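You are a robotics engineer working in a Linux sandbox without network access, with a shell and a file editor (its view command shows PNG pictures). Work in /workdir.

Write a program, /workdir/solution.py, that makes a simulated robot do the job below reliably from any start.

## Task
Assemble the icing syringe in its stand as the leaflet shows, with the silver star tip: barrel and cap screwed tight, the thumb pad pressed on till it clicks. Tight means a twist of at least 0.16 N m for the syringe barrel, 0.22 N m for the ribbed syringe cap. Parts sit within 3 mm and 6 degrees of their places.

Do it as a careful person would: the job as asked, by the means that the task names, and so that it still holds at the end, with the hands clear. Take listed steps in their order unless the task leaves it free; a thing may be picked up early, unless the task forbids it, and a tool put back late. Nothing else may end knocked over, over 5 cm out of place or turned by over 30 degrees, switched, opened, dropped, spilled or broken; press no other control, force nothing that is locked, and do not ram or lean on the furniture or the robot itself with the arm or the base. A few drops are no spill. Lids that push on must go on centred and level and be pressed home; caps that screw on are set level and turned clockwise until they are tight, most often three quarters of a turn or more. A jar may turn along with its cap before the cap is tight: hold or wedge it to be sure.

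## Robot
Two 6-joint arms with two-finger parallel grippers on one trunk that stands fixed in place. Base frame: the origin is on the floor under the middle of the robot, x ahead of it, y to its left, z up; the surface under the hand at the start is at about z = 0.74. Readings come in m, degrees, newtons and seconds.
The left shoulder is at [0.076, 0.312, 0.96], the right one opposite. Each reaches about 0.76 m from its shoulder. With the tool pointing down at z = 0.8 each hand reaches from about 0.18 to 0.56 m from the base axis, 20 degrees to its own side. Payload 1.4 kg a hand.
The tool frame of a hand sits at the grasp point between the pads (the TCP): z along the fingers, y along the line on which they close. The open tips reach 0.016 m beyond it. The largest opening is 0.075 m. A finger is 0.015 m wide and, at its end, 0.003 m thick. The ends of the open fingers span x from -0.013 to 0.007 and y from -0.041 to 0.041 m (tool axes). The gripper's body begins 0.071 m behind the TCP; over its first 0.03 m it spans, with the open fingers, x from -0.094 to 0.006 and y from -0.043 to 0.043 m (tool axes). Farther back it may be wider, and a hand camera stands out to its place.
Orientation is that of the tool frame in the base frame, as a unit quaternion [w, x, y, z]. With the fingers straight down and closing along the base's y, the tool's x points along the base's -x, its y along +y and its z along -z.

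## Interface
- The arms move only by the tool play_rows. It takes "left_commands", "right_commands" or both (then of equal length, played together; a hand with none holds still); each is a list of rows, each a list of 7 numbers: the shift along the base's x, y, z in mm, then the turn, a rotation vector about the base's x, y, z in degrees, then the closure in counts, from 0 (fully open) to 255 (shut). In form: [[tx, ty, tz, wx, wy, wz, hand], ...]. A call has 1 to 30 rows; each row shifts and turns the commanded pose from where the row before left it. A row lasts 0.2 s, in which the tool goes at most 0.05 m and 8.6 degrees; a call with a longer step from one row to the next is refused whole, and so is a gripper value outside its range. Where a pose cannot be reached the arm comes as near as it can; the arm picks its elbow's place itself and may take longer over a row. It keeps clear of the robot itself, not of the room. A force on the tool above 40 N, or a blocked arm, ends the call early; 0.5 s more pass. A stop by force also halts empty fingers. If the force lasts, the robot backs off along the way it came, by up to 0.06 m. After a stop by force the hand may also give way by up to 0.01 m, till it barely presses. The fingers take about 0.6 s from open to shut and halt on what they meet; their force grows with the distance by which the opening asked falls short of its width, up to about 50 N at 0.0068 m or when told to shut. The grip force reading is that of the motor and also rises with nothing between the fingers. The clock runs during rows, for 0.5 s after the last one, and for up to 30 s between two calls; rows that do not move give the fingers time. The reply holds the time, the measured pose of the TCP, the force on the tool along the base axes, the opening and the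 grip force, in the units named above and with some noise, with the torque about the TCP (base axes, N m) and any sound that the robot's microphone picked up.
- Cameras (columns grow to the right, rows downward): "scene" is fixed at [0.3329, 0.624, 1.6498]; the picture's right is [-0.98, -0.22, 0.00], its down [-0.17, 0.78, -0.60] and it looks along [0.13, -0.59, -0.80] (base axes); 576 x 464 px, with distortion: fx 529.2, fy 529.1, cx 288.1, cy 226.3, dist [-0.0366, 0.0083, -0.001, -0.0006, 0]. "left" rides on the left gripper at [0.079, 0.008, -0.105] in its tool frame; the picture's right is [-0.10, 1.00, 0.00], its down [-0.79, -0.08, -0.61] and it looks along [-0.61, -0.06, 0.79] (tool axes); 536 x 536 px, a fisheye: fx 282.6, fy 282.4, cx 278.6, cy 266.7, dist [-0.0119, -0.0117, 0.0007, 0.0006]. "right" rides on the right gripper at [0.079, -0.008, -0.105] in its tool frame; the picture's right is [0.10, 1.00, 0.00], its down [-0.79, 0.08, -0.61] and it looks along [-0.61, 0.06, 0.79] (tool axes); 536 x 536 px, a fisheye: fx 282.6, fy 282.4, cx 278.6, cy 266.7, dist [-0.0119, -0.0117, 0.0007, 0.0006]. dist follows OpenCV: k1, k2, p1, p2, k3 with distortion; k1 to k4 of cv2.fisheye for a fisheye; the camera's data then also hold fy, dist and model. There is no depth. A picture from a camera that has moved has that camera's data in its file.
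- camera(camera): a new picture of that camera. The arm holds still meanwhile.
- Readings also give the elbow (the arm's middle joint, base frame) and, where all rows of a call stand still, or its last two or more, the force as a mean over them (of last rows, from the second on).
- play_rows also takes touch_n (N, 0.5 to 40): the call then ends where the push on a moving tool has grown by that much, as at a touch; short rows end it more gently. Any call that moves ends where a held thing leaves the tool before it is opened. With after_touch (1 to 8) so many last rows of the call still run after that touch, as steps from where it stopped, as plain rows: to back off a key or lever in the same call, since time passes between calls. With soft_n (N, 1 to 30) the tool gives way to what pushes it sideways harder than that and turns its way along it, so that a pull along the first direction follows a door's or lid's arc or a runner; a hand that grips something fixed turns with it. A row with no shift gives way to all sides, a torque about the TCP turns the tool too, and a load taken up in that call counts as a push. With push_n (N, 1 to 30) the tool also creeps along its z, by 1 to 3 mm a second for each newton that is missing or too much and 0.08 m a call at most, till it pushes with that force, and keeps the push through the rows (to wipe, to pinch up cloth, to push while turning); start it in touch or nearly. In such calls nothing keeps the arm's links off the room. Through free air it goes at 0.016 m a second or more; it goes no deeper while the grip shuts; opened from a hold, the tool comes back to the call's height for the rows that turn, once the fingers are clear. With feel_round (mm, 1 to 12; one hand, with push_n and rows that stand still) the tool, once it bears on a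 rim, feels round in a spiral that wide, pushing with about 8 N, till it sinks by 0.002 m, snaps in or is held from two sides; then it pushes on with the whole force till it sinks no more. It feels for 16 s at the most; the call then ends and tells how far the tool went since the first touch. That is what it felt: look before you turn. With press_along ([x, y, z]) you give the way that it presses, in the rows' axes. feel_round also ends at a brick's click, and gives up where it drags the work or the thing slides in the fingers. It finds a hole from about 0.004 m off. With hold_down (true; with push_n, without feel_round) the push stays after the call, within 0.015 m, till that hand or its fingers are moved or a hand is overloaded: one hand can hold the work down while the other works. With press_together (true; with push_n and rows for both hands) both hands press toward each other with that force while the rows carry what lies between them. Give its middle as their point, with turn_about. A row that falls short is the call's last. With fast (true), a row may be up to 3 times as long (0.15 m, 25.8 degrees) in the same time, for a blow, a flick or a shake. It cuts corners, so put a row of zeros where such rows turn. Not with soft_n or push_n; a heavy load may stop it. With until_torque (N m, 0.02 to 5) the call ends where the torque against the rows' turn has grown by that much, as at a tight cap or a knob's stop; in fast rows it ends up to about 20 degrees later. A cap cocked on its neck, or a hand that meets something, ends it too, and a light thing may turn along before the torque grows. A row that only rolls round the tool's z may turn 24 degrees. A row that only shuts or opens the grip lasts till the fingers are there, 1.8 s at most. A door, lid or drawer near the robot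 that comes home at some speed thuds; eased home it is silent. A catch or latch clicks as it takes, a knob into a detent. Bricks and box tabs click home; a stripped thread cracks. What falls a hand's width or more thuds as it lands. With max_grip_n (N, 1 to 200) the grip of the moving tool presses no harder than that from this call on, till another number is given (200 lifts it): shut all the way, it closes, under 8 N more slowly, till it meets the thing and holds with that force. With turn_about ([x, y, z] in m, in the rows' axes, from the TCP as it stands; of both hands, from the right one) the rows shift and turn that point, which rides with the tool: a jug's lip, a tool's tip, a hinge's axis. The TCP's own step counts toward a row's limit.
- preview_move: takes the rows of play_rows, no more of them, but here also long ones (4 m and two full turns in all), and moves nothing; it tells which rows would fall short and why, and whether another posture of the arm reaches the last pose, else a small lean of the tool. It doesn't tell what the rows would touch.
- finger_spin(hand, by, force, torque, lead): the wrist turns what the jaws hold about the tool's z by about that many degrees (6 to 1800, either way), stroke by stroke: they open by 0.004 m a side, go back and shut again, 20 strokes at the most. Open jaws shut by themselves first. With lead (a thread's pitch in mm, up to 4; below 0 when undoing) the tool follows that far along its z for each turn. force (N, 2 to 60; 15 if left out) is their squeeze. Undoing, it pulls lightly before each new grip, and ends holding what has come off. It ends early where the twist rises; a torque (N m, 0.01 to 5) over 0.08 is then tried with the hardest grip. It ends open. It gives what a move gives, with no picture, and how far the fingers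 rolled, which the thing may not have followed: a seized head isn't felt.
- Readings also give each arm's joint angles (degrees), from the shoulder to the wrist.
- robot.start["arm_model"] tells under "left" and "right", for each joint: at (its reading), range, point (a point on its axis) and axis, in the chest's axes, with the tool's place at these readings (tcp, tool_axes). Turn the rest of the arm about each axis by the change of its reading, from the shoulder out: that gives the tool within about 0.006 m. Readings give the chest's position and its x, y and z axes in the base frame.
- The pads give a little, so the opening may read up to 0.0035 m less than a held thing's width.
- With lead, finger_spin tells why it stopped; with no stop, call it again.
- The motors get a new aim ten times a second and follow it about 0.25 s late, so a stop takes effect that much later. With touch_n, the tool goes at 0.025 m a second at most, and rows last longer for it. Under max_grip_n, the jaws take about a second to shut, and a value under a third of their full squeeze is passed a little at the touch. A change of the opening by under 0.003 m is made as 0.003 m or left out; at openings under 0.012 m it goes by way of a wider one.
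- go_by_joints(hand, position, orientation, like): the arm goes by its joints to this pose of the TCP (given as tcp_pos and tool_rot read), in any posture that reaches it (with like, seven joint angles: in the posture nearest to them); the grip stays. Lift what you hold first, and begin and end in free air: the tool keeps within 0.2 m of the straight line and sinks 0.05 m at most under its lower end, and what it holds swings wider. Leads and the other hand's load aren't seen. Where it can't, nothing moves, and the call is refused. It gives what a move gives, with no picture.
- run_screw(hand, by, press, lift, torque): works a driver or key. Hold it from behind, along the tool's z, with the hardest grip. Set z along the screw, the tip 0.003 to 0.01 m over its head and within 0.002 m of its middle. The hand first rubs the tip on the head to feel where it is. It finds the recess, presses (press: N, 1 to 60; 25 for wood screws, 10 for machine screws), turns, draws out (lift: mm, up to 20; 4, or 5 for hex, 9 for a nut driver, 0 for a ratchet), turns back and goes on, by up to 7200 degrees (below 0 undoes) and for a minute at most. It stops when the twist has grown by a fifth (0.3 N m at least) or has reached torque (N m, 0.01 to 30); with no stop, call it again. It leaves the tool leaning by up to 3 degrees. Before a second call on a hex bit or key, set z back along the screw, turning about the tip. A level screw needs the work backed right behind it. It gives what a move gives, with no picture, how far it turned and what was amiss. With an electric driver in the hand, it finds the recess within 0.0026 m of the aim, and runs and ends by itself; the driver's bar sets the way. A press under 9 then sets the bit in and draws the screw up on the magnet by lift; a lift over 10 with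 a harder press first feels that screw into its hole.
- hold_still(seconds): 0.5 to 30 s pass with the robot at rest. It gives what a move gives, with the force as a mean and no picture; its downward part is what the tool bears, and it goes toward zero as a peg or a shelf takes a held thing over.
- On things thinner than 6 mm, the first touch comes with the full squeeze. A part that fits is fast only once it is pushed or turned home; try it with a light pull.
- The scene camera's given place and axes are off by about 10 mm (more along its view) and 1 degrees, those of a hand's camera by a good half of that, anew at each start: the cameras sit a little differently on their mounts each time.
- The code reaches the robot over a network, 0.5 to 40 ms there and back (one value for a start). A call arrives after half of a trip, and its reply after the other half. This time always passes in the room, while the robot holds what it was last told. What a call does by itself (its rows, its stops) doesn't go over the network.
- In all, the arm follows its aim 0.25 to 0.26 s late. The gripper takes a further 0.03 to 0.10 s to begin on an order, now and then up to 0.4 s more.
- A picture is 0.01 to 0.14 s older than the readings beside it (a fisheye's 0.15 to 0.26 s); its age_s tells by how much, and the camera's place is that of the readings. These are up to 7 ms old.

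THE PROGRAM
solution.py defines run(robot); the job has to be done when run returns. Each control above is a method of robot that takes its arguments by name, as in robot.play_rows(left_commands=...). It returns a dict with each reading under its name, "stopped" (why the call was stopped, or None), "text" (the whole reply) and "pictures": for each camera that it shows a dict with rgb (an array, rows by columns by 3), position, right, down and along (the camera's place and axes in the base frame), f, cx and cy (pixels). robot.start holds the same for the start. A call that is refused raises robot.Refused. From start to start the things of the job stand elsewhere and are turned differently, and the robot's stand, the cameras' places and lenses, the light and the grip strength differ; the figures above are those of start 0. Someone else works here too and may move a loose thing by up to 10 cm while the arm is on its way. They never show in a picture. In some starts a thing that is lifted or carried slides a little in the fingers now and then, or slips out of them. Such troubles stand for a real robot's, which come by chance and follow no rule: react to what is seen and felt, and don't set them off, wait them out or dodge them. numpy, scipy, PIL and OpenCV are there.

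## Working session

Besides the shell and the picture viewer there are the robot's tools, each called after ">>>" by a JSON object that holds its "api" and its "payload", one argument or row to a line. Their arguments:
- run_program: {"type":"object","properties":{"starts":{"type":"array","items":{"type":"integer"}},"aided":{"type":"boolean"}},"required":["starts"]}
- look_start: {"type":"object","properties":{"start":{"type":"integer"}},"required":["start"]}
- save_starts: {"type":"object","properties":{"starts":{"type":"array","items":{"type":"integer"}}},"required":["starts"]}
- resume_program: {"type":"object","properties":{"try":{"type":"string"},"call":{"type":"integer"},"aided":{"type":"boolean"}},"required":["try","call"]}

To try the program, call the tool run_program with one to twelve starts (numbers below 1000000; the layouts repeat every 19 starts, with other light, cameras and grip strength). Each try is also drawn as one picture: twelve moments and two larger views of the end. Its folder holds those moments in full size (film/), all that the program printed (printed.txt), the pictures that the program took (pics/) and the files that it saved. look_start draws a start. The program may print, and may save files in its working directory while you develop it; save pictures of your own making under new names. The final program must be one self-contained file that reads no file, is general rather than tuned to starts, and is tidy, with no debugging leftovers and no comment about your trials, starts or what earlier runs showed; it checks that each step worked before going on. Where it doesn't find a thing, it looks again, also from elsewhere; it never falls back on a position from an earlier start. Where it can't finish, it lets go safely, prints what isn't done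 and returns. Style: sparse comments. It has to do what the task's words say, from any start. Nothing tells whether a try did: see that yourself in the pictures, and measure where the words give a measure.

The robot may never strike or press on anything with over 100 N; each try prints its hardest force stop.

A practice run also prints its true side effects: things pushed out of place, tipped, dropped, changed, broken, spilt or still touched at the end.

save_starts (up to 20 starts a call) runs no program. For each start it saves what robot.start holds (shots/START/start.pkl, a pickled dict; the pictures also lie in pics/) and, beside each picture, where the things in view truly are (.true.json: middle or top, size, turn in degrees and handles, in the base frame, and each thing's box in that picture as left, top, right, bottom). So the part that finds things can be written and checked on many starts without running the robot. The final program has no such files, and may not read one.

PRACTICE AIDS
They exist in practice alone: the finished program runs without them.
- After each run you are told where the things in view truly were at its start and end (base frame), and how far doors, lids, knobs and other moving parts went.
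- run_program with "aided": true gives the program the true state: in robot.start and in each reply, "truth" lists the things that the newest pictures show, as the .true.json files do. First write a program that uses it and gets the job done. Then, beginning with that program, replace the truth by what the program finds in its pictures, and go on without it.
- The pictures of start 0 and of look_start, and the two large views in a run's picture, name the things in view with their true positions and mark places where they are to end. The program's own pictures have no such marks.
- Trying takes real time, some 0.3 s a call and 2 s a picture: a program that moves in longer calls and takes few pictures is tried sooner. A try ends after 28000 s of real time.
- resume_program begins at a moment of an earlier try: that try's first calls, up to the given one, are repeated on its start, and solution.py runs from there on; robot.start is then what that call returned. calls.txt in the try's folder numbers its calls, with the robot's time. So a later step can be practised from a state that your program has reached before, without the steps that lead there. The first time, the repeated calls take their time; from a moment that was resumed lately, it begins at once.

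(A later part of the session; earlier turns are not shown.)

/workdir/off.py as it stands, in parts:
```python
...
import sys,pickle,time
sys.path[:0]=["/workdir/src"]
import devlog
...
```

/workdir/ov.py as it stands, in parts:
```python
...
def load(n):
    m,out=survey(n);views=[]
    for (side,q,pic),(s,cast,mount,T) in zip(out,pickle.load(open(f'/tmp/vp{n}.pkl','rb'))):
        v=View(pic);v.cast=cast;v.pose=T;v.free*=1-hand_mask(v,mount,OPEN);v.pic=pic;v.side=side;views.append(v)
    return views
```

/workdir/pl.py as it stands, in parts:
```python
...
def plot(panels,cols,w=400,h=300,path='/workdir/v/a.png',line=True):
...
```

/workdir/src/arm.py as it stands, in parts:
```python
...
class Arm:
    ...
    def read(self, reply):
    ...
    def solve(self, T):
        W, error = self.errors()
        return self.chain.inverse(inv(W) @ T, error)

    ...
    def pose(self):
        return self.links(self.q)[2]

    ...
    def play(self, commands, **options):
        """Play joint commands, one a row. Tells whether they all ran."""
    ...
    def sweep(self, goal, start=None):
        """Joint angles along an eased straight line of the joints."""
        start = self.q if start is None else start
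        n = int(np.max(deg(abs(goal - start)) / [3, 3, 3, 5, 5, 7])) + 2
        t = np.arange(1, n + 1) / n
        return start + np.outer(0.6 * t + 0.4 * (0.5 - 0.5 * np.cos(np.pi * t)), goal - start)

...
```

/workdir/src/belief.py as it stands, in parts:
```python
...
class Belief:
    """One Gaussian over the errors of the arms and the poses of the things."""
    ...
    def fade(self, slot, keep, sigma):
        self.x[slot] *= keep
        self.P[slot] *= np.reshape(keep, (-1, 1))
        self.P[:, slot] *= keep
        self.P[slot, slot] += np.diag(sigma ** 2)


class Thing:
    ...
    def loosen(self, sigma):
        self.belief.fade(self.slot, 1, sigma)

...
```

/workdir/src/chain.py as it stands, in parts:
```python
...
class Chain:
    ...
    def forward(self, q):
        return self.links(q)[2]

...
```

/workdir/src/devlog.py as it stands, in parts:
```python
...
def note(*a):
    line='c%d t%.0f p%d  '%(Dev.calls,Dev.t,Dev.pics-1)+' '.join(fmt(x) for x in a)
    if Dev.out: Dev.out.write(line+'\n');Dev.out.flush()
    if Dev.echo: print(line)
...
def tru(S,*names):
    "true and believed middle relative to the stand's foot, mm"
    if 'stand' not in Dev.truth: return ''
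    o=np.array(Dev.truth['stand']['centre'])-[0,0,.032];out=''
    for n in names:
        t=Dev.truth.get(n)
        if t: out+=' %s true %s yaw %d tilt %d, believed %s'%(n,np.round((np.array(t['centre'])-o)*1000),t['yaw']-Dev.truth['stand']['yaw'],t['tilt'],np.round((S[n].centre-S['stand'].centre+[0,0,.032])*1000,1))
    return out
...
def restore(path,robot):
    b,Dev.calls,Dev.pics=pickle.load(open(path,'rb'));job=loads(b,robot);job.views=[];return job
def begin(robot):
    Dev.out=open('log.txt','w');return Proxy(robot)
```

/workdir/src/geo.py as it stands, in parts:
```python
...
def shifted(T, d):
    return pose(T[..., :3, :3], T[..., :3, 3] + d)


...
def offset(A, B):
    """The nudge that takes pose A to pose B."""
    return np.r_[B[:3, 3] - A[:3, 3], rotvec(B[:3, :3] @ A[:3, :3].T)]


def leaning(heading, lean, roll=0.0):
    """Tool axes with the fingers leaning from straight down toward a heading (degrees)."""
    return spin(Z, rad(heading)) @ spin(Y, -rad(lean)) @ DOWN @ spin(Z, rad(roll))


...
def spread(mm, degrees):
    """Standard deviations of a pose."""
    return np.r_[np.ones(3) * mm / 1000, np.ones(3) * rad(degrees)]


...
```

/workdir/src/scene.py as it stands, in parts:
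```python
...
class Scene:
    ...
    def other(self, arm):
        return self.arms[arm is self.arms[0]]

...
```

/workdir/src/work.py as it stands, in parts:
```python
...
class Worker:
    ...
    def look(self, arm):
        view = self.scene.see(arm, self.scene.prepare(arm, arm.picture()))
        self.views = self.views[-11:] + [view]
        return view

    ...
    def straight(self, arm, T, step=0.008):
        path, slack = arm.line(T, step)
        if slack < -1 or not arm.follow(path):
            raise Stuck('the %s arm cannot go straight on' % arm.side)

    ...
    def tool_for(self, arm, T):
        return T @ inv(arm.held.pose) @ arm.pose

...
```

>>> {"api": "run_program", "payload": {
  "starts": [1]
}}

```text
start 1: the program ran to its end; ended at 93 s after 90 calls; force stops 0; side effects: none; picture: runs/017_start1/film.png
truly, at the start (base frame, m): syringe stand middle [0.507, 0.015, 0.782], turned -179.0 degrees; six-sided syringe nose middle [0.573, 0.199, 0.765], turned 12.0 degrees; collared star tip middle [0.477, 0.221, 0.776], turned 9.0 degrees; chilled buttercream roll middle [0.562, 0.369, 0.781], turned -111.0 degrees; syringe plunger middle [0.515, -0.355, 0.792], turned 176.0 degrees; winged finger grip middle [0.559, -0.204, 0.754], turned -79.0 degrees; syringe barrel middle [0.46, 0.32, 0.772], turned 109.0 degrees; ribbed syringe cap middle [0.522, -0.3, 0.758], turned -90.0 degrees; thumb pad middle [0.59, -0.324, 0.76], turned -45.0 degrees; collared plain tip middle [0.522, 0.237, 0.781], turned -90.0 degrees
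truly, at the end (base frame, m): syringe stand middle [0.507, 0.015, 0.782], turned -179.0 degrees; six-sided syringe nose middle [0.573, 0.199, 0.765], turned 12.0 degrees; collared star tip middle [0.477, 0.221, 0.776], turned 9.0 degrees; chilled buttercream roll middle [0.562, 0.369, 0.781], turned -111.0 degrees; syringe plunger middle [0.515, -0.355, 0.792], turned 176.0 degrees; winged finger grip middle [0.559, -0.204, 0.754], turned -79.0 degrees; syringe barrel middle [0.46, 0.32, 0.772], turned 109.0 degrees; ribbed syringe cap middle [0.522, -0.3, 0.758], turned -90.0 degrees; thumb pad middle [0.59, -0.324, 0.76], turned -45.0 degrees; collared plain tip middle [0.522, 0.237, 0.781], turned -90.0 degrees
```

```bash
cd /workdir && cut -d' ' -f5- runs/017_start1/log.txt | sed 's/, / /g' | head -72
```

```text
[-51.404016563797086 51.42737697203292 -41.233843729967674 -10.193533242065245 -0.0 1.404016563797088] 8.194
l go q-g [0.34 -1.33 1.02 -0.42 -0.69 -1.11] cmd-q [-0.34 1.33 -1.02 0.42 0.69 1.11] tau [-0.2 -0.64 -1.28 -7.52 -0.88 0.44]
l hold q-g [0.28 -1.31 0.94 -0.22 -0.71 -0.9] cmd-q [-0.28 1.31 -0.94 0.22 0.71 0.9] tau [-0.24 -0.68 -1.3 -7.45 -0.8 0.61]
l hold q-g [0.28 -1.32 0.93 -0.21 -0.71 -0.9] cmd-q [-0.28 1.32 -0.93 0.21 0.71 0.9] tau [-0.17 -0.82 -1.37 -7.29 -0.58 0.43]
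l hold q-g [0.28 -1.32 0.92 -0.23 -0.71 -0.9] cmd-q [-0.28 1.32 -0.92 0.23 0.71 0.9] tau [-0.1 -0.81 -1.46 -8.2 -0.25 0.24]
l set2 1 q-g [0.27 -1.03 0.94 -0.4 -0.71 -0.9] cmd-q [-0.27 2.03 -0.94 0.4 0.71 0.9] tau [-0.19 -0.05 -0.31 -2.44 -0.51 0.22]
l hold q-g [0.27 -1.02 0.95 -0.4 -0.71 -0.9] cmd-q [-0.27 2.02 -0.95 0.4 0.71 0.9] tau [0.13 0.03 -0.1 -1.07 0.85 -0.17]
l set2 0 q-g [0.29 -0.97 0.84 -0.27 -0.61 -0.9] cmd-q [-0.29 0.97 -0.84 0.27 0.61 0.9] tau [-0.12 -0.87 -1.29 -6.44 -0.48 0.64]
l hold q-g [0.26 -0.94 0.72 -0.22 -0.52 -0.9] cmd-q [-0.26 0.94 -0.72 0.22 0.52 0.9] tau [-0.28 -0.9 -1.43 -7.42 -0.74 0.51]
l set2 -1 q-g [0.28 -1.01 0.45 -0.2 -0.61 -0.9] cmd-q [-0.28 0.01 -0.45 0.2 0.61 0.9] tau [-0.09 -0.32 -0.3 -1.03 -0.33 0.39]
l hold q-g [0.28 -1.01 0.45 -0.2 -0.61 -0.9] cmd-q [-0.28 0.01 -0.45 0.2 0.61 0.9] tau [-0.01 -0.21 -0.29 -1.48 0.07 0.32]
l set2 0 q-g [0.26 -0.98 0.47 -0.24 -0.62 -0.9] cmd-q [-0.26 0.98 -0.47 0.24 0.62 0.9] tau [-0.02 -0.28 -0.54 -3.16 -0.23 0.34]
l hold q-g [0.25 -0.97 0.48 -0.25 -0.58 -0.91] cmd-q [-0.25 0.97 -0.48 0.25 0.58 0.91] tau [-0.09 -0.32 -0.62 -3.58 -0.37 0.59]
l set3 0.5 q-g [0.27 -0.96 0.47 -0.17 -0.61 -0.9] cmd-q [-0.27 0.96 0.03 0.17 0.61 0.9] tau [-0.18 -0.3 -0.71 -4.46 -0.45 0.28]
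l hold q-g [0.27 -0.94 0.45 -0.18 -0.61 -0.9] cmd-q [-0.27 0.94 0.05 0.18 0.61 0.9] tau [-0.31 -0.43 -0.71 -3.75 -0.9 0.33]
l set3 1 q-g [0.2 -0.97 0.51 -0.21 -0.5 -0.9] cmd-q [-0.2 0.97 0.49 0.21 0.5 0.9] tau [-0.0 0.05 -0.32 -2.92 -0.02 0.39]
l hold q-g [0.2 -0.95 0.52 -0.11 -0.5 -0.9] cmd-q [-0.2 0.95 0.48 0.11 0.5 0.9] tau [-0.09 0.31 -0.03 -1.77 -0.29 0.64]
l set3 0 q-g [0.23 -0.94 0.47 -0.16 -0.59 -0.61] cmd-q [-0.23 0.94 -0.47 0.16 0.59 0.61] tau [0.01 -0.58 -0.7 -2.96 0.1 0.2]
l hold q-g [0.22 -0.94 0.47 -0.16 -0.59 -0.51] cmd-q [-0.22 0.94 -0.47 0.16 0.59 0.51] tau [0.25 -0.36 -0.63 -3.54 0.86 0.06]
l set4 0.5 q-g [0.23 -0.94 0.47 -0.05 -0.59 -0.51] cmd-q [-0.23 0.94 -0.47 0.55 0.59 0.51] tau [-0.02 0.01 -0.13 -1.06 0.11 0.33]
l hold q-g [0.23 -0.94 0.47 -0.05 -0.59 -0.51] cmd-q [-0.23 0.94 -0.47 0.55 0.59 0.51] tau [0.07 0.15 -0.18 -2.24 0.15 -0.05]
l set4 0 q-g [0.24 -0.93 0.46 -0.07 -0.59 -0.51] cmd-q [-0.24 0.93 -0.46 0.07 0.59 0.51] tau [-0.14 -0.32 -0.66 -4.0 -0.27 0.32]
l hold q-g [0.23 -0.93 0.46 -0.08 -0.59 -0.51] cmd-q [-0.23 0.93 -0.46 0.08 0.59 0.51] tau [0.07 -0.34 -0.59 -3.25 0.34 0.21]
[-51.603650925369 28.5821154038237 -3.1640849820941406 -45.41081775117975 0.548417684383721 1.5069849673924531] 28.54
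l go q-g [0.45 2.1 -1.45 1.41 -0.93 -0.31] cmd-q [-0.45 -2.1 1.45 -1.41 0.93 0.31] tau [-0.1 0.18 0.96 5.27 -0.12 -0.01]
l hold q-g [0.46 2.08 -1.44 1.12 -0.93 -0.31] cmd-q [-0.46 -2.08 1.44 -1.12 0.93 0.31] tau [-0.15 0.35 1.05 5.21 -0.3 -0.02]
l hold q-g [0.45 2.08 -1.44 1.13 -0.93 -0.31] cmd-q [-0.45 -2.08 1.44 -1.13 0.93 0.31] tau [-0.1 0.34 1.22 6.22 -0.01 0.07]
l hold q-g [0.45 2.07 -1.44 1.14 -0.93 -0.31] cmd-q [-0.45 -2.07 1.44 -1.14 0.93 0.31] tau [-0.41 0.28 1.1 5.78 -1.0 0.33]
l set2 1 q-g [0.41 2.06 -1.04 0.88 -0.95 -0.31] cmd-q [-0.41 -1.06 1.04 -0.88 0.95 0.31] tau [-0.02 0.51 1.1 5.05 0.28 -0.12]
l hold q-g [0.4 2.06 -1.03 0.9 -0.95 -0.31] cmd-q [-0.4 -1.06 1.03 -0.9 0.95 0.31] tau [-0.2 0.43 1.07 5.01 -0.32 0.22]
l set2 0 q-g [0.37 1.97 -1.03 0.84 -0.66 -0.3] cmd-q [-0.37 -1.97 1.03 -0.84 0.66 0.3] tau [-0.13 0.06 0.93 5.45 -0.15 0.17]
l hold q-g [0.42 1.84 -0.92 0.82 -0.64 -0.31] cmd-q [-0.42 -1.84 0.92 -0.82 0.64 0.31] tau [0.22 0.21 1.19 6.63 0.8 -0.02]
l set2 -1 q-g [0.4 1.14 -0.92 0.81 -0.65 -0.31] cmd-q [-0.4 -2.14 0.92 -0.81 0.65 0.31] tau [-0.42 0.11 0.81 4.61 -1.04 0.12]
l hold q-g [0.4 1.12 -0.93 0.82 -0.65 -0.31] cmd-q [-0.4 -2.12 0.93 -0.82 0.65 0.31] tau [-0.16 0.04 0.71 4.24 -0.54 0.13]
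l set2 0 q-g [0.37 1.12 -0.87 0.77 -0.66 -0.3] cmd-q [-0.37 -1.12 0.87 -0.77 0.66 0.3] tau [-0.33 0.04 0.66 3.84 -0.61 0.23]
l hold q-g [0.37 1.12 -0.87 0.78 -0.66 -0.3] cmd-q [-0.37 -1.12 0.87 -0.78 0.66 0.3] tau [-0.13 0.15 0.66 3.5 -0.27 0.04]
l set3 0.5 q-g [0.37 1.13 -0.83 0.81 -0.66 -0.3] cmd-q [-0.37 -1.13 1.33 -0.81 0.66 0.3] tau [0.23 0.27 0.94 4.84 0.78 -0.06]
l hold q-g [0.35 1.11 -0.79 0.77 -0.63 -0.31] cmd-q [-0.35 -1.11 1.29 -0.77 0.63 0.31] tau [-0.15 0.27 1.03 5.42 -0.29 -0.02]
l set3 1 q-g [0.33 1.08 -0.24 0.73 -0.64 -0.31] cmd-q [-0.33 -1.08 1.24 -0.73 0.64 0.31] tau [-0.18 0.13 0.41 2.02 -0.55 0.25]
l hold q-g [0.33 1.09 -0.23 0.73 -0.64 -0.31] cmd-q [-0.33 -1.09 1.23 -0.73 0.64 0.31] tau [-0.16 0.12 0.54 2.94 -0.4 0.38]
l set3 0 q-g [0.34 1.08 -0.24 0.73 -0.64 -0.21] cmd-q [-0.34 -1.08 0.24 -0.73 0.64 0.21] tau [0.09 -0.08 0.24 1.65 0.41 -0.01]
l hold q-g [0.34 1.07 -0.25 0.73 -0.64 -0.21] cmd-q [-0.34 -1.07 0.25 -0.73 0.64 0.21] tau [-0.2 -0.11 0.3 2.28 -0.55 0.36]
l set4 0.5 q-g [0.33 1.06 -0.24 0.74 -0.64 -0.31] cmd-q [-0.33 -1.06 0.24 -0.24 0.64 0.31] tau [0.01 0.26 0.72 3.53 0.24 0.08]
l hold q-g [0.33 1.06 -0.23 0.75 -0.64 -0.31] cmd-q [-0.33 -1.06 0.23 -0.25 0.64 0.31] tau [-0.18 0.12 0.53 3.03 -0.49 0.41]
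l set4 0 q-g [0.32 1.06 -0.24 0.74 -0.64 -0.31] cmd-q [-0.32 -1.06 0.24 -0.74 0.64 0.31] tau [-0.04 0.11 0.31 1.51 0.17 -0.19]
l hold q-g [0.32 1.03 -0.22 0.72 -0.64 -0.31] cmd-q [-0.32 -1.03 0.22 -0.72 0.64 0.31] tau [0.05 -0.13 0.34 2.46 0.14 0.19]
l home q-g [86.2 -21.19 12.36 29.31 0.85 -34.71] cmd-q [0.48 -1.2 0.82 0.62 -0.61 -1.1] tau [-0.05 0.14 0.65 3.33 -0.81 0.17]
[51.404016563797086 51.42737697203292 -41.233843729967674 -10.193533242065245 -0.0 -1.404016563797088] 8.194
r go q-g [-0.59 -1.3 0.71 -0.26 0.71 1.1] cmd-q [0.59 1.3 -0.71 0.26 -0.71 -1.1] tau [-0.1 -0.98 -1.76 -9.85 -0.42 -0.32]
r hold q-g [-0.58 -1.21 0.54 -0.22 0.71 1.0] cmd-q [0.58 1.21 -0.54 0.22 -0.71 -1.0] tau [0.08 -0.6 -1.36 -8.44 0.27 -0.41]
r hold q-g [-0.56 -1.2 0.52 -0.24 0.68 1.01] cmd-q [0.56 1.2 -0.52 0.24 -0.68 -1.01] tau [-0.2 -0.72 -1.4 -8.17 -0.53 -0.37]
r hold q-g [-0.53 -1.2 0.51 -0.26 0.69 1.01] cmd-q [0.53 1.2 -0.51 0.26 -0.69 -1.01] tau [-0.19 -0.31 -1.25 -8.91 -0.53 0.0]
r set2 1 q-g [-0.49 -0.32 0.02 -0.23 0.61 0.7] cmd-q [0.49 1.32 -0.02 0.23 -0.61 -0.7] tau [0.4 -0.5 -0.86 -4.75 1.02 -0.59]
r hold q-g [-0.51 0.21 -0.16 -0.02 0.6 0.7] cmd-q [0.51 0.79 0.16 0.02 -0.6 -0.7] tau [0.11 -0.87 -1.61 -9.21 -0.06 -0.13]
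r set2 0 q-g [-0.51 0.16 -0.18 -0.02 0.6 0.7] cmd-q [0.51 -0.16 0.18 0.02 -0.6 -0.7] tau [0.29 -0.55 -0.89 -4.73 0.82 -0.45]
r hold q-g [-0.51 0.15 -0.18 -0.01 0.6 0.7] cmd-q [0.51 -0.15 0.18 0.01 -0.6 -0.7] tau [0.12 -0.8 -1.22 -6.28 0.31 -0.25]
r set2 -1 q-g [-0.53 0.15 -0.76 0.22 0.59 0.71] cmd-q [0.53 -1.15 0.76 -0.22 -0.59 -0.71] tau [-0.04 -0.29 -0.25 -0.69 -0.39 -0.1]
r hold q-g [-0.52 0.12 -0.74 0.19 0.59 0.71] cmd-q [0.52 -1.12 0.74 -0.19 -0.59 -0.71] tau [0.44 -0.21 -0.24 -1.0 1.36 -0.49]
r set2 0 q-g [-0.5 0.16 -0.75 0.13 0.6 0.7] cmd-q [0.5 -0.16 0.75 -0.13 -0.6 -0.7] tau [0.21 0.17 0.24 1.23 0.63 -0.41]
r hold q-g [-0.49 0.18 -0.76 0.19 0.61 0.7] cmd-q [0.49 -0.18 0.76 -0.19 -0.61 -0.7] tau [-0.01 -0.09 -0.07 -0.13 -0.23 -0.18]
r set3 0.5 q-g [-0.47 0.19 -0.07 0.18 0.61 0.7] cmd-q [0.47 -0.19 0.57 -0.18 -0.61 -0.7] tau [0.04 0.19 0.15 0.39 -0.11 -0.16]
r hold q-g [-0.47 0.18 -0.04 0.22 0.61 0.7] cmd-q [0.47 -0.18 0.54 -0.22 -0.61 -0.7] tau [0.34 -0.07 -0.13 -0.68 0.94 -0.35]
r set3 1 q-g [-0.44 0.19 0.1 0.14 0.58 0.71] cmd-q [0.44 -0.19 0.9 -0.14 -0.58 -0.71] tau [0.05 0.6 0.8 3.8 -0.23 -0.09]
r hold q-g [-0.43 0.2 0.34 0.18 0.59 0.71] cmd-q [0.43 -0.2 0.66 -0.18 -0.59 -0.71] tau [0.05 0.61 0.88 4.3 0.18 -0.27]
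r set3 0 q-g [-0.43 0.16 0.43 0.2 0.59 0.71] cmd-q [0.43 -0.16 -0.43 -0.2 -0.59 -0.71] tau [0.2 -0.33 -0.77 -4.8 0.46 -0.19]
r hold q-g [-0.42 0.17 0.38 0.25 0.59 0.71] cmd-q [0.42 -0.17 -0.38 -0.25 -0.59 -0.71] tau [0.04 -0.63 -0.86 -4.08 -0.19 -0.06]
r set4 0.5 q-g [-0.42 0.19 0.28 0.23 0.6 0.71] cmd-q [0.42 -0.19 -0.28 0.27 -0.6 -0.71] tau [0.01 -0.21 0.25 3.14 0.01 -0.26]
r hold q-g [-0.41 0.19 0.27 0.22 0.6 0.7] cmd-q [0.41 -0.19 -0.27 0.28 -0.6 -0.7] tau [-0.16 0.4 0.66 3.52 -0.71 0.02]
r set4 0 q-g [-0.4 0.17 0.37 0.24 0.6 0.7] cmd-q [0.4 -0.17 -0.37 -0.24 -0.6 -0.7] tau [-0.04 -0.45 -0.87 -5.14 -0.39 -0.31]
r hold q-g [-0.39 0.17 0.36 0.23 0.61 0.7] cmd-q [0.39 -0.17 -0.36 -0.23 -0.61 -0.7] tau [0.19 -0.67 -0.8 -3.37 0.52 -0.18]
[51.603650925369 28.5821154038237 -3.1640849820941406 -45.41081775117975 -0.548417684383721 -1.5069849673924531] 28.54
r go q-g [-0.48 2.02 -0.92 1.23 0.66 0.5] cmd-q [0.48 -2.02 0.92 -1.23 -0.66 -0.5] tau [0.02 0.16 0.9 4.82 0.05 0.01]
```

```bash
cd /workdir && cat > solution.py <<'E'
import sys,os
os.environ['OMP_NUM_THREADS']=os.environ['OPENBLAS_NUM_THREADS']='1'
sys.path[:0]=['/workdir/src']
from devlog import *
from work import *
def run(robot):
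    robot=begin(robot)
    arm=Arm(robot,'left',Belief())
    rec=[];rng=np.random.default_rng(0)
    def do(tag,cmds):
        q0=arm.q;arm.play(cmds);r=arm.reply
        rec.append((tag,np.reshape(cmds,(-1,6)),q0,arm.q,np.r_[r['left_force'],r['left_wrist_torque']],r['t']))
    g,s=arm.solve(pose(leaning(-50,0),(.33,-.04,.87)));note(deg(g).tolist(),s)
    do('go',arm.sweep(g))
    do('d',[g+rad([.4,1.3,1,.9,.8,.7])*a*s for a,s in zip(np.repeat(np.linspace(1.5,.6,7),2),np.tile([1,1,-1,-1],4))]+[g])
    for i in range(60):
        c=g+rng.uniform(-1,1,6)*rad([0,.5,.3,.4,0,0])
        do('step',[c]);do('hold',[c,c,c])
    for a in np.r_[np.arange(0,.6,.05),np.arange(.6,-.6,-.05),np.arange(-.6,0,.05)]:
        do('ramp',[g+rad([0,a,0,0,0,0])]*3)
    pickle.dump(rec,open('rec.pkl','wb'))
E
```

```text
(no output)
```

>>> {"api": "run_program", "payload": {
  "starts": [1]
}}

```text
start 1: the program ran to its end; ended at 176 s after 170 calls; force stops 0; side effects: none; picture: runs/018_start1/film.png
truly, at the start (base frame, m): syringe stand middle [0.507, 0.015, 0.782], turned -179.0 degrees; six-sided syringe nose middle [0.573, 0.199, 0.765], turned 12.0 degrees; collared star tip middle [0.477, 0.221, 0.776], turned 9.0 degrees; chilled buttercream roll middle [0.562, 0.369, 0.781], turned -111.0 degrees; syringe plunger middle [0.515, -0.355, 0.792], turned 176.0 degrees; winged finger grip middle [0.559, -0.204, 0.754], turned -79.0 degrees; syringe barrel middle [0.46, 0.32, 0.772], turned 109.0 degrees; ribbed syringe cap middle [0.522, -0.3, 0.758], turned -90.0 degrees; thumb pad middle [0.59, -0.324, 0.76], turned -45.0 degrees; collared plain tip middle [0.522, 0.237, 0.781], turned -90.0 degrees
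truly, at the end (base frame, m): syringe stand middle [0.507, 0.015, 0.782], turned -179.0 degrees; six-sided syringe nose middle [0.573, 0.199, 0.765], turned 12.0 degrees; chilled buttercream roll middle [0.562, 0.369, 0.781], turned -111.0 degrees; syringe plunger middle [0.515, -0.355, 0.792], turned 176.0 degrees; winged finger grip middle [0.559, -0.204, 0.754], turned -79.0 degrees; syringe barrel middle [0.46, 0.32, 0.772], turned 109.0 degrees; ribbed syringe cap middle [0.522, -0.3, 0.758], turned -90.0 degrees; thumb pad middle [0.59, -0.324, 0.76], turned -45.0 degrees; syringe parts board middle [0.522, 0.0, 0.763], turned -90.0 degrees; collared plain tip middle [0.522, 0.237, 0.781], turned -90.0 degrees
```

```bash
cd /workdir && cat runs/018_start1/log.txt | head -5; python - <<'E'
import pickle,numpy as np
from pl import plot
np.set_printoptions(precision=2,suppress=True,linewidth=200)
rec=pickle.load(open('runs/018_start1/rec.pkl','rb'))[2:]
D=np.degrees
c=D(np.array([r[1][-1] for r in rec]));q=D(np.array([r[3] for r in rec]));F=np.array([r[4] for r in rec])
h=np.radians(q[0,0]);Fr=F[:,0]*np.cos(h)+F[:,1]*np.sin(h);Fz=F[:,2]
d=(c-q)[:,1:4];n=np.arange(len(c))
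A=np.c_[d,np.ones(len(d))]
P=[('q',[(n,(q-q[0])[:,j]) for j in(1,2,3)]),('cmd',[(n,(c-q[0])[:,j]) for j in(1,2,3)])]
for name,y in(('Fr',Fr),('Fz',Fz)):
    k=np.linalg.lstsq(A[1:120:2],y[1:120:2],rcond=None)[0];print(name,k,(y-A@k)[1:120:2].std())
    B=np.c_[A[3:120:2],(c[3:120:2]-c[1:118:2])[:,1:4]];k2=np.linalg.lstsq(B,y[3:120:2],rcond=None)[0];print(k2,(y[3:120:2]-B@k2).std())
    P.append((name,[(n,y),(n,A@k)]))
plot(P,2,760,330)
E
```

```text
c0 t0 p-1  [-51.404016563797086, 51.40050711791941, -34.36646967887005, -17.034037439049364, -0.0, 1.404016563797088] 12.94
Fr [0.08 2.51 2.12 0.58] 2.5817363215138167
[-1.65 -2.17 -4.07 -0.38  0.28  5.45  3.86] 2.2660270048258107
Fz [0.82 0.87 0.32 0.08] 0.7856445634950007
[ 0.31 -0.31 -1.12 -0.17  0.13  1.45  0.82] 0.7176491444886329
```

View /workdir/v/a.png

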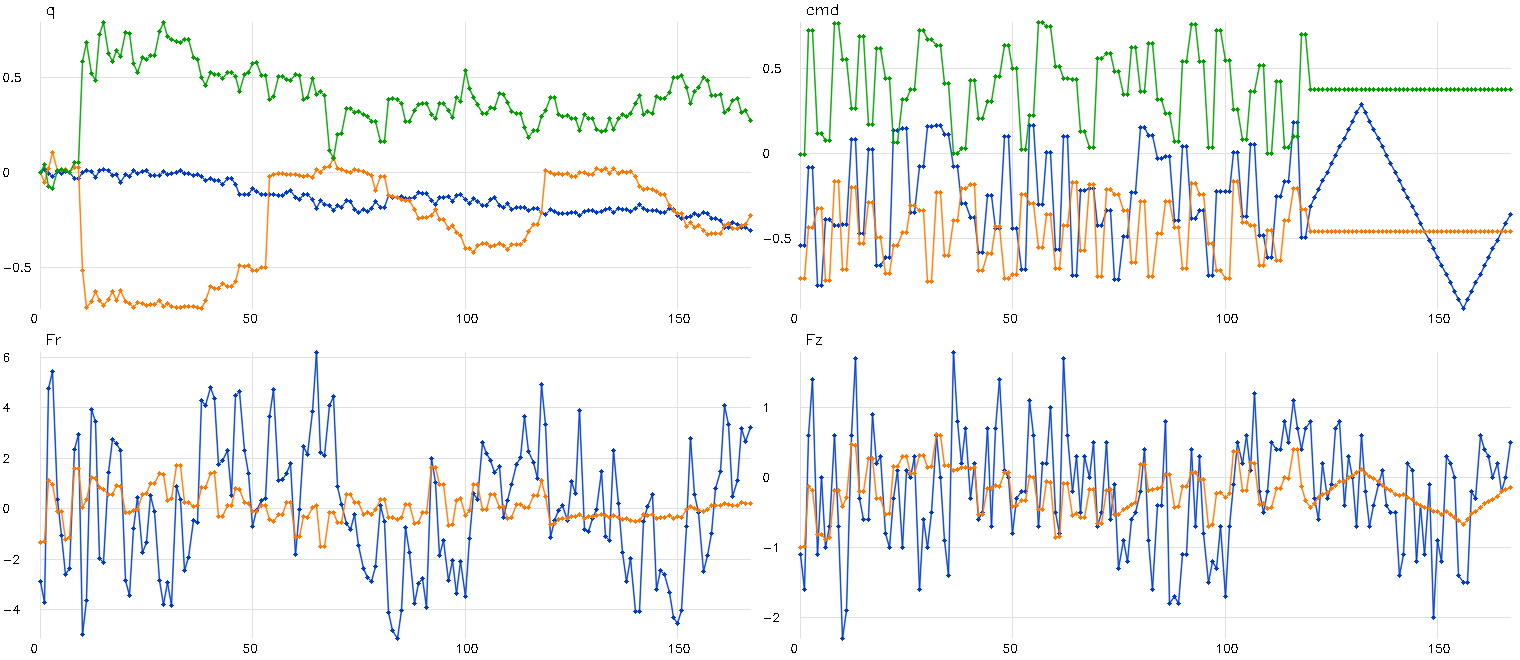

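```bash
cd /workdir
cat > solution.py <<'E'
import sys,os
os.environ['OMP_NUM_THREADS']=os.environ['OPENBLAS_NUM_THREADS']='1'
sys.path[:0]=['/workdir/src']
from devlog import *
from work import *
def run(robot):
    robot=begin(robot)
    w=restore('/workdir/runs/014_start1/ck_over.pkl',robot)
    S=w.scene;t=S['nose'];st=S['stand'];arm=S.arms[0];rel=w.rel;h=S.other(arm)
    at=lambda d: w.tool_for(arm,shifted(st.pose@rel,d))
    def show(tag):
        t.loosen(spread(.7,1));arm.belief.fade(h.drift,1,h.DRIFT*.2)
        w.look(arm);note(tag,offset(st.pose@rel,t.pose),tru(S,'nose'))
    for k,(dx,dy,r) in enumerate(((0,0,4),(2,0,4),(0,2,8),(-2,0,8),(0,-2,12))):
        arm.lead=arm.LEAD.copy()
        w.straight(arm,at(np.array([dx,dy,22])/1000),.004)
        w.straight(arm,at(np.array([dx,dy,10])/1000),.003)
        show('above')
        arm.read(robot.play_rows(left_commands=[[0]*6+[255]]*3,push_n=10,feel_round=r,press_along=[0,0,-1]))
        arm.aim=arm.chain.forward(arm.q)
        show('felt')
E
```

```text
(no output)
```

>>> {"api": "resume_program", "payload": {
  "try": "runs/014_start1",
  "call": 80,
  "aided": true
}}

```text
start 1: the program ran to its end; ended at 236 s after 25 calls; force stops 0; side effects: syringe nose is still touched; picture: runs/019_start1/film.png
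truly, at the start (base frame, m): syringe stand middle [0.507, 0.015, 0.782], turned -179.0 degrees; six-sided syringe nose middle [0.573, 0.199, 0.765], turned 12.0 degrees; collared star tip middle [0.477, 0.221, 0.776], turned 9.0 degrees; chilled buttercream roll middle [0.562, 0.369, 0.781], turned -111.0 degrees; syringe plunger middle [0.515, -0.355, 0.792], turned 176.0 degrees; winged finger grip middle [0.559, -0.204, 0.754], turned -79.0 degrees; syringe barrel middle [0.46, 0.32, 0.772], turned 109.0 degrees; ribbed syringe cap middle [0.522, -0.3, 0.758], turned -90.0 degrees; thumb pad middle [0.59, -0.324, 0.76], turned -45.0 degrees; collared plain tip middle [0.522, 0.237, 0.781], turned -90.0 degrees
truly, at the end (base frame, m): syringe stand middle [0.329, -0.037, 0.772], turned 151.0 degrees; six-sided syringe nose middle [0.329, -0.037, 0.811], turned -87.0 degrees; collared star tip middle [0.477, 0.221, 0.776], turned 9.0 degrees; chilled buttercream roll middle [0.562, 0.369, 0.781], turned -111.0 degrees; syringe plunger middle [0.515, -0.355, 0.792], turned 176.0 degrees; winged finger grip middle [0.559, -0.204, 0.754], turned -79.0 degrees; syringe barrel middle [0.458, 0.322, 0.772], turned 116.0 degrees; ribbed syringe cap middle [0.522, -0.3, 0.758], turned -90.0 degrees; thumb pad middle [0.59, -0.324, 0.76], turned -45.0 degrees; syringe parts board middle [0.522, 0.0, 0.763], turned -90.0 degrees; collared plain tip middle [0.522, 0.237, 0.78], turned -90.0 degrees
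```

```bash
cd /workdir && grep -v ' see ' runs/019_start1/log.txt | cut -c1-330
```

```text
c81 t129 p28        follow l 3 miss [0.04, -0.45, 0.52, -0.32, -0.14, -0.17] way [-1, 1, -1, 1, 1, 1] F [-4.0, 4.3, -1.0]
c82 t131 p28        follow l 5 miss [0.08, -0.01, 0.64, -0.82, 0.06, 0.19] way [0, 1, 1, -1, 1, 1] F [0.7, -0.6, 0.4]
c83 t131 p29  above [1.5 -1.1 6.9 | -0.1 -0.1 0.1]  nose true [ 0. -2. 80.] yaw -239 tilt 1, believed [ 1.5 -1.2 77.4]
c84 t149 p29     TEXT play_rows None the left tool went since the first touch: [0.0002, -0.0002, -0.0005]
c85 t149 p30  felt [0.7 0.1 -2.7 | 0.5 0.6 -0.0]  nose true [ 0.  0. 71.] yaw -239 tilt 0, believed [ 0.9 -0.1 67.7]
c86 t151 p30        follow l 7 miss [0.15, 1.84, 2.1, -3.25, -0.03, -0.05] way [1, -1, -1, 1, 1, 0] F [1.1, -1.2, -1.8]
c87 t153 p30        follow l 4 miss [-0.15, 0.91, 0.87, -1.5, -0.13, -0.07] way [-1, -1, -1, 1, 0, 0] F [3.8, -4.5, 0.0]
c88 t153 p31  above [-0.1 0.2 -0.1 | 0.2 0.7 -0.4]  nose true [ 0.  0. 71.] yaw -239 tilt 0, believed [ 0.2  0.  70.4]
c89 t172 p31     TEXT play_rows None the left tool went since the first touch: [0.0005, -0.0002, -0.0002]
c90 t172 p32  felt [0.4 -0.0 -1.9 | -0.2 0.7 -0.9]  nose true [ 0.  0. 71.] yaw -240 tilt 1, believed [ 0.6 -0.1 68.6]
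c91 t174 p32        follow l 6 miss [0.01, 2.03, 1.59, -3.41, -0.07, 0.0] way [0, -1, -1, 1, 1, 1] F [2.6, -3.6, -0.6]
c92 t175 p32        follow l 4 miss [0.11, 0.1, 2.13, -3.0, -0.14, -0.03] way [0, -1, 0, 1, 0, 0] F [4.0, -4.8, 2.4]
c93 t175 p33  above [-0.0 0.5 -0.0 | -0.5 -0.0 -0.3]  nose true [-1.  0. 71.] yaw -239 tilt 1, believed [-0.   0.5 70.5]
c94 t193 p33     TEXT play_rows None the left tool went since the first touch: [0.0006, -0.0006, -0.0004]
c95 t193 p34  felt [0.1 -0.0 -1.8 | 0.2 0.7 -0.5]  nose true [ 0.  0. 71.] yaw -239 tilt 0, believed [ 0.3 -0.2 68.7]
c96 t196 p34        follow l 6 miss [-0.4, 2.3, 0.83, -2.58, 1.44, 0.36] way [-1, -1, -1, 1, 1, 1] F [0.3, 1.5, -0.2]
c97 t197 p34        follow l 4 miss [-0.22, 0.92, 0.5, -1.36, 1.22, 0.34] way [1, -1, 1, 1, -1, -1] F [3.2, -3.8, 4.0]
c98 t197 p35  above [0.1 0.5 0.2 | 1.1 -0.8 -0.8]  nose true [-1. -1. 72.] yaw -239 tilt 2, believed [-0.1  0.1 70.6]
c99 t215 p35     TEXT play_rows None the left tool went since the first touch: [0.0008, -0.0005, -0.0004]
c100 t215 p36  felt [0.1 0.1 -1.2 | 1.4 0.3 -1.2]  nose true [ 0.  0. 71.] yaw -239 tilt 1, believed [ 0.2 -0.3 69.3]
c101 t217 p36        follow l 6 miss [-0.17, 2.38, 0.76, -1.96, 0.83, -0.18] way [1, -1, -1, 1, -1, 1] F [1.5, 2.1, 0.3]
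c102 t219 p36        follow l 4 miss [-0.18, 0.37, 1.55, -1.95, 0.82, -0.0] way [1, -1, 1, -1, -1, 1] F [5.9, 0.5, 5.6]
c103 t219 p37  above [0.1 0.3 0.0 | 0.6 -0.5 -0.7]  nose true [-1.  0. 71.] yaw -238 tilt 1, believed [-0.   0.1 70.5]
c104 t236 p37     TEXT play_rows None the left tool went since the first touch: [0.0004, -0.0004, -0.0003]
c105 t236 p38  felt [0.1 -0.0 -1.4 | 1.0 0.3 -0.6]  nose true [ 0.  0. 71.] yaw -238 tilt 0, believed [ 0.2 -0.4 69.1]
```

```bash
cd /workdir && cat > solution.py <<'E'
import sys,os
os.environ['OMP_NUM_THREADS']=os.environ['OPENBLAS_NUM_THREADS']='1'
sys.path[:0]=['/workdir/src']
from devlog import *
from work import *
def run(robot):
    robot=begin(robot)
    arm=Arm(robot,'left',Belief())
    rec=[];rng=np.random.default_rng(0)
    def do(tag,c):
        q0=arm.q;T=arm.chain.forward(c);t0=time.time()
        r=robot.go_by_joints(hand='left',position=T[:3,3].tolist(),orientation=Rotation.from_matrix(T[:3,:3]).as_quat(scalar_first=True).tolist())
        arm.read(r);arm.aim=T
        rec.append((tag,np.reshape(c,(-1,6)),q0,arm.q,np.r_[r['left_force'],r['left_wrist_torque']],r['t']))
        if len(rec)<6: note(deg(c-arm.q).round(2).tolist(),time.time()-t0)
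    g,s=arm.solve(pose(leaning(-50,0),(.33,-.04,.87)));note(deg(g).tolist(),s)
    arm.play(arm.sweep(g))
    do('go',g)
    arm.play([g+rad([.4,1.3,1,.9,.8,.7])*a*s for a,s in zip(np.repeat(np.linspace(1.5,.6,7),2),np.tile([1,1,-1,-1],4))]+[g])
    do('go',g)
    for i in range(40):
        c=g+rng.uniform(-1,1,6)*rad([0,.5,.3,.4,0,0])
        do('step',c)
    for a in np.r_[np.arange(0,3,.2),np.arange(3,-3,-.2),np.arange(-3,0,.2)]:
        do('ramp',g+rad([0,a,0,0,0,0]))
    pickle.dump(rec,open('rec.pkl','wb'))
E
```

```text
(no output)
```

>>> {"api": "run_program", "payload": {
  "starts": [1]
}}

```text
start 1: the program ran to its end; ended at 84 s after 104 calls; force stops 0; side effects: none; picture: runs/020_start1/film.png
truly, at the start (base frame, m): syringe stand middle [0.507, 0.015, 0.782], turned -179.0 degrees; six-sided syringe nose middle [0.573, 0.199, 0.765], turned 12.0 degrees; collared star tip middle [0.477, 0.221, 0.776], turned 9.0 degrees; chilled buttercream roll middle [0.562, 0.369, 0.781], turned -111.0 degrees; syringe plunger middle [0.515, -0.355, 0.792], turned 176.0 degrees; winged finger grip middle [0.559, -0.204, 0.754], turned -79.0 degrees; syringe barrel middle [0.46, 0.32, 0.772], turned 109.0 degrees; ribbed syringe cap middle [0.522, -0.3, 0.758], turned -90.0 degrees; thumb pad middle [0.59, -0.324, 0.76], turned -45.0 degrees; collared plain tip middle [0.522, 0.237, 0.781], turned -90.0 degrees
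truly, at the end (base frame, m): syringe stand middle [0.507, 0.015, 0.782], turned -179.0 degrees; six-sided syringe nose middle [0.573, 0.199, 0.765], turned 12.0 degrees; chilled buttercream roll middle [0.562, 0.369, 0.781], turned -111.0 degrees; syringe plunger middle [0.515, -0.355, 0.792], turned 176.0 degrees; winged finger grip middle [0.559, -0.204, 0.754], turned -79.0 degrees; syringe barrel middle [0.46, 0.32, 0.772], turned 109.0 degrees; ribbed syringe cap middle [0.522, -0.3, 0.758], turned -90.0 degrees; thumb pad middle [0.59, -0.324, 0.76], turned -45.0 degrees; syringe parts board middle [0.522, 0.0, 0.763], turned -90.0 degrees; collared plain tip middle [0.522, 0.237, 0.781], turned -90.0 degrees
```

```bash
cd /workdir && cat runs/020_start1/log.txt | head -14 | cut -c1-300; cat runs/020_start1/printed.txt | tail -3; python - <<'E'
import pickle,numpy as np
from pl import plot
np.set_printoptions(precision=2,suppress=True,linewidth=200)
rec=pickle.load(open('runs/020_start1/rec.pkl','rb'))[2:]
D=np.degrees
c=D(np.array([r[1][-1] for r in rec]));q=D(np.array([r[3] for r in rec]));F=np.array([r[4] for r in rec])
h=np.radians(q[0,0]);Fr=F[:,0]*np.cos(h)+F[:,1]*np.sin(h);Fz=F[:,2]
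d=(c-q)[:,1:4];n=np.arange(len(c))
A=np.c_[d,np.ones(len(d))]
P=[('q',[(n,(q-q[0])[:,j]) for j in(1,2,3)]),('cmd',[(n,(c-q[0])[:,j]) for j in(1,2,3)])]
for name,y in(('Fr',Fr),('Fz',Fz)):
    k=np.linalg.lstsq(A,y,rcond=None)[0];print(name,k,(y-A@k).std())
    P.append((name,[(n,y),(n,A@k)]))
plot(P,2,660,250)
E
```

```text
c0 t0 p-1  [-51.404016563797086, 51.40050711791941, -34.36646967887005, -17.034037439049364, -0.0, 1.404016563797088] 12.94
c2 t7 p-1  [-0.27, 1.55, -1.26, -0.27, 0.71, 0.8] 0.4359
c4 t12 p-1  [0.02, -0.48, -0.66, 0.26, 0.01, 0.1] 0.2525
c5 t13 p-1  [0.07, -0.73, -0.67, -0.15, -0.01, 0.11] 0.4503
c6 t14 p-1  [0.04, -0.26, -0.34, 0.41, 0.02, 0.1] 0.2775
c7 t14 p-1  [0.08, -0.95, -0.22, -0.09, -0.01, 0.11] 0.2785
Fr [-1.58  6.03  3.68  0.29] 1.5573484763624497
Fz [ 0.35  1.26  0.8  -0.09] 0.5205538558417097
```

View /workdir/v/a.png

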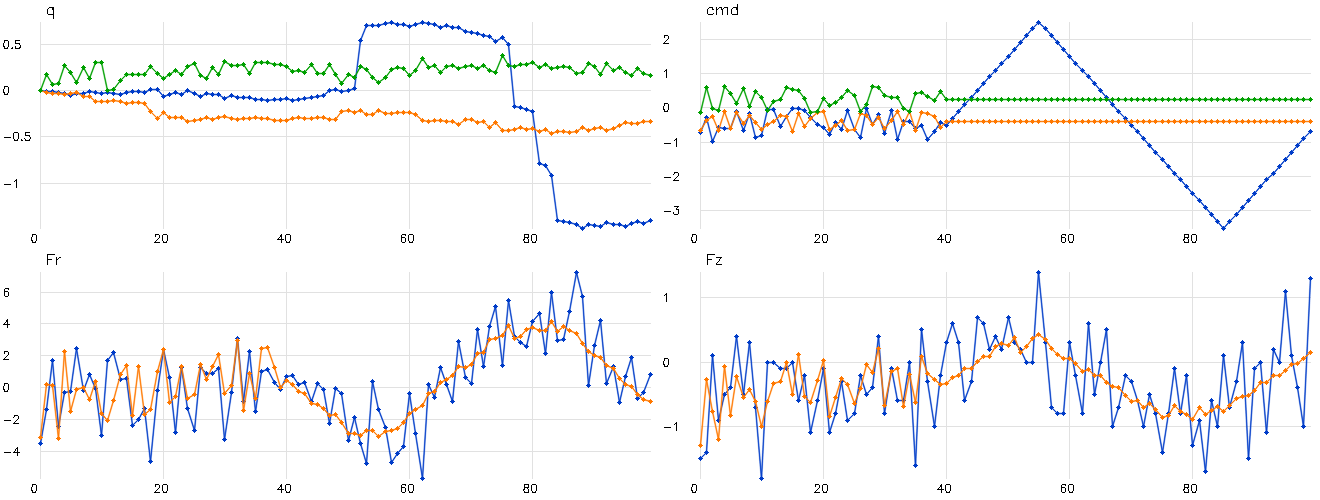

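```bash
cd /workdir
cat > solution.py <<'E'
import sys,os
os.environ['OMP_NUM_THREADS']=os.environ['OPENBLAS_NUM_THREADS']='1'
sys.path[:0]=['/workdir/src']
from devlog import *
from work import *
def run(robot):
    robot=begin(robot)
    rec=[];rng=np.random.default_rng(int(os.getcwd().split('start')[-1]));B=Belief()
    for side,sg in(('left',1),('right',-1)):
        arm=Arm(robot,side,B);home=arm.q
        def go(c):
            T=arm.chain.forward(c)
            arm.read(robot.go_by_joints(hand=side,position=T[:3,3].tolist(),orientation=Rotation.from_matrix(T[:3,:3]).as_quat(scalar_first=True).tolist()));arm.aim=T
        go(home);rec.append((side,'home',home,home,arm.q))
        n=0
        while n<14:
            p=np.array([rng.uniform(.28,.58),sg*rng.uniform(0,.35),rng.uniform(.92,1.02)]);d=p-arm.chain.base
            g,s=arm.solve(pose(leaning(deg(np.arctan2(d[1],d[0]))+rng.uniform(-40,40),rng.uniform(0,45),rng.uniform(-70,70)),p))
            if s<9: continue
            n+=1
            arm.play(arm.sweep(g))
            for mode in('joints','rows','joints','rows'):
                d=rng.choice([-1,1],6)*rad([1,2,1.7,1.8,1.8,1.8])
                go(g-d);q0=arm.q
                if mode=='joints': go(g+d)
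                else: arm.play([g+d*a for a in(.3,.55,.8,1,1)])
                rec.append((side,mode,g+d,q0,arm.q))
        arm.play(arm.sweep(home))
    pickle.dump(rec,open('rec.pkl','wb'))
E
```

```text
(no output)
```

>>> {"api": "run_program", "payload": {
  "starts": [1,8,5]
}}

```text
start 1: the program ran to its end; ended at 339 s after 258 calls; force stops 0; side effects: none; picture: runs/021_start1/film.png
truly, at the start (base frame, m): syringe stand middle [0.507, 0.015, 0.782], turned -179.0 degrees; six-sided syringe nose middle [0.573, 0.199, 0.765], turned 12.0 degrees; collared star tip middle [0.477, 0.221, 0.776], turned 9.0 degrees; chilled buttercream roll middle [0.562, 0.369, 0.781], turned -111.0 degrees; syringe plunger middle [0.515, -0.355, 0.792], turned 176.0 degrees; winged finger grip middle [0.559, -0.204, 0.754], turned -79.0 degrees; syringe barrel middle [0.46, 0.32, 0.772], turned 109.0 degrees; ribbed syringe cap middle [0.522, -0.3, 0.758], turned -90.0 degrees; thumb pad middle [0.59, -0.324, 0.76], turned -45.0 degrees; collared plain tip middle [0.522, 0.237, 0.781], turned -90.0 degrees
truly, at the end (base frame, m): syringe stand middle [0.507, 0.015, 0.782], turned -179.0 degrees; six-sided syringe nose middle [0.573, 0.199, 0.765], turned 12.0 degrees; collared star tip middle [0.477, 0.221, 0.776], turned 9.0 degrees; chilled buttercream roll middle [0.562, 0.369, 0.781], turned -111.0 degrees; syringe plunger middle [0.515, -0.355, 0.792], turned 176.0 degrees; winged finger grip middle [0.559, -0.204, 0.754], turned -79.0 degrees; syringe barrel middle [0.46, 0.32, 0.772], turned 109.0 degrees; ribbed syringe cap middle [0.522, -0.3, 0.758], turned -90.0 degrees; thumb pad middle [0.59, -0.324, 0.76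], turned -45.0 degrees; collared plain tip middle [0.522, 0.237, 0.781], turned -90.0 degrees

start 8: the program ran to its end; ended at 329 s after 256 calls; force stops 0; side effects: none; picture: runs/021_start8/film.png
truly, at the start (base frame, m): syringe stand middle [0.522, 0.0, 0.782], turned -90.0 degrees; six-sided syringe nose middle [0.577, 0.14, 0.765], turned -59.0 degrees; collared star tip middle [0.47, 0.109, 0.776], turned 100.0 degrees; chilled buttercream roll middle [0.549, 0.349, 0.781], turned 118.0 degrees; syringe plunger middle [0.564, -0.11, 0.792], turned -69.0 degrees; winged finger grip middle [0.473, -0.185, 0.754], turned -12.0 degrees; syringe barrel middle [0.47, 0.297, 0.772], turned -34.0 degrees; ribbed syringe cap middle [0.59, -0.375, 0.758], turned -113.0 degrees; thumb pad middle [0.477, -0.115, 0.76], turned -25.0 degrees; syringe parts board middle [0.522, 0.0, 0.763], turned -90.0 degrees; collared plain tip middle [0.522, 0.237, 0.781], turned -90.0 degrees
truly, at the end (base frame, m): syringe stand middle [0.522, 0.0, 0.782], turned -90.0 degrees; six-sided syringe nose middle [0.577, 0.14, 0.765], turned -59.0 degrees; collared star tip middle [0.47, 0.109, 0.776], turned 100.0 degrees; chilled buttercream roll middle [0.549, 0.349, 0.781], turned 118.0 degrees; syringe plunger middle [0.564, -0.11, 0.792], turned -69.0 degrees; winged finger grip middle [0.473, -0.185, 0.754], turned -12.0 degrees; syringe barrel middle [0.47, 0.297, 0.772], turned -34.0 degrees; ribbed syringe cap middle [0.59, -0.375, 0.758], turned -113.0 degrees; thumb pad middle [0.477, -0.115, 0.76], turned -25.0 degrees; syringe parts board middle [0.522, 0.0, 0.763], turned -90.0 degrees; collared plain tip middle [0.522, 0.237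, 0.781], turned -90.0 degrees

start 5: the program ran to its end; ended at 323 s after 256 calls; force stops 0; side effects: none; picture: runs/021_start5/film.png
truly, at the start (base frame, m): syringe stand middle [0.587, -0.005, 0.782], turned 83.0 degrees; six-sided syringe nose middle [0.522, 0.115, 0.765], turned -90.0 degrees; collared star tip middle [0.476, 0.062, 0.776], turned -38.0 degrees; chilled buttercream roll middle [0.589, 0.328, 0.781], turned 180.0 degrees; syringe plunger middle [0.552, -0.108, 0.792], turned -43.0 degrees; winged finger grip middle [0.459, -0.202, 0.754], turned 128.0 degrees; syringe barrel middle [0.503, 0.381, 0.772], turned -112.0 degrees; ribbed syringe cap middle [0.581, -0.349, 0.758], turned 88.0 degrees; thumb pad middle [0.522, -0.372, 0.76], turned -90.0 degrees; collared plain tip middle [0.522, 0.237, 0.781], turned -90.0 degrees; syringe parts board middle [0.522, 0.0, 0.763], turned -90.0 degrees
truly, at the end (base frame, m): syringe stand middle [0.587, -0.005, 0.782], turned 83.0 degrees; six-sided syringe nose middle [0.522, 0.115, 0.765], turned -90.0 degrees; collared star tip middle [0.476, 0.062, 0.776], turned -38.0 degrees; chilled buttercream roll middle [0.589, 0.328, 0.781], turned 180.0 degrees; syringe plunger middle [0.552, -0.108, 0.792], turned -43.0 degrees; winged finger grip middle [0.459, -0.202, 0.754], turned 128.0 degrees; syringe barrel middle [0.503, 0.381, 0.772], turned -112.0 degrees; ribbed syringe cap middle [0.581, -0.349, 0.758], turned 88.0 degrees; thumb pad middle [0.522, -0.372, 0.76], turned -90.0 degrees; collared plain tip middle [0.522, 0.237, 0.781], turned -90.0 degrees; syringe parts board middle [0.522, 0.0, 0.763], turned -90.0 degrees
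```

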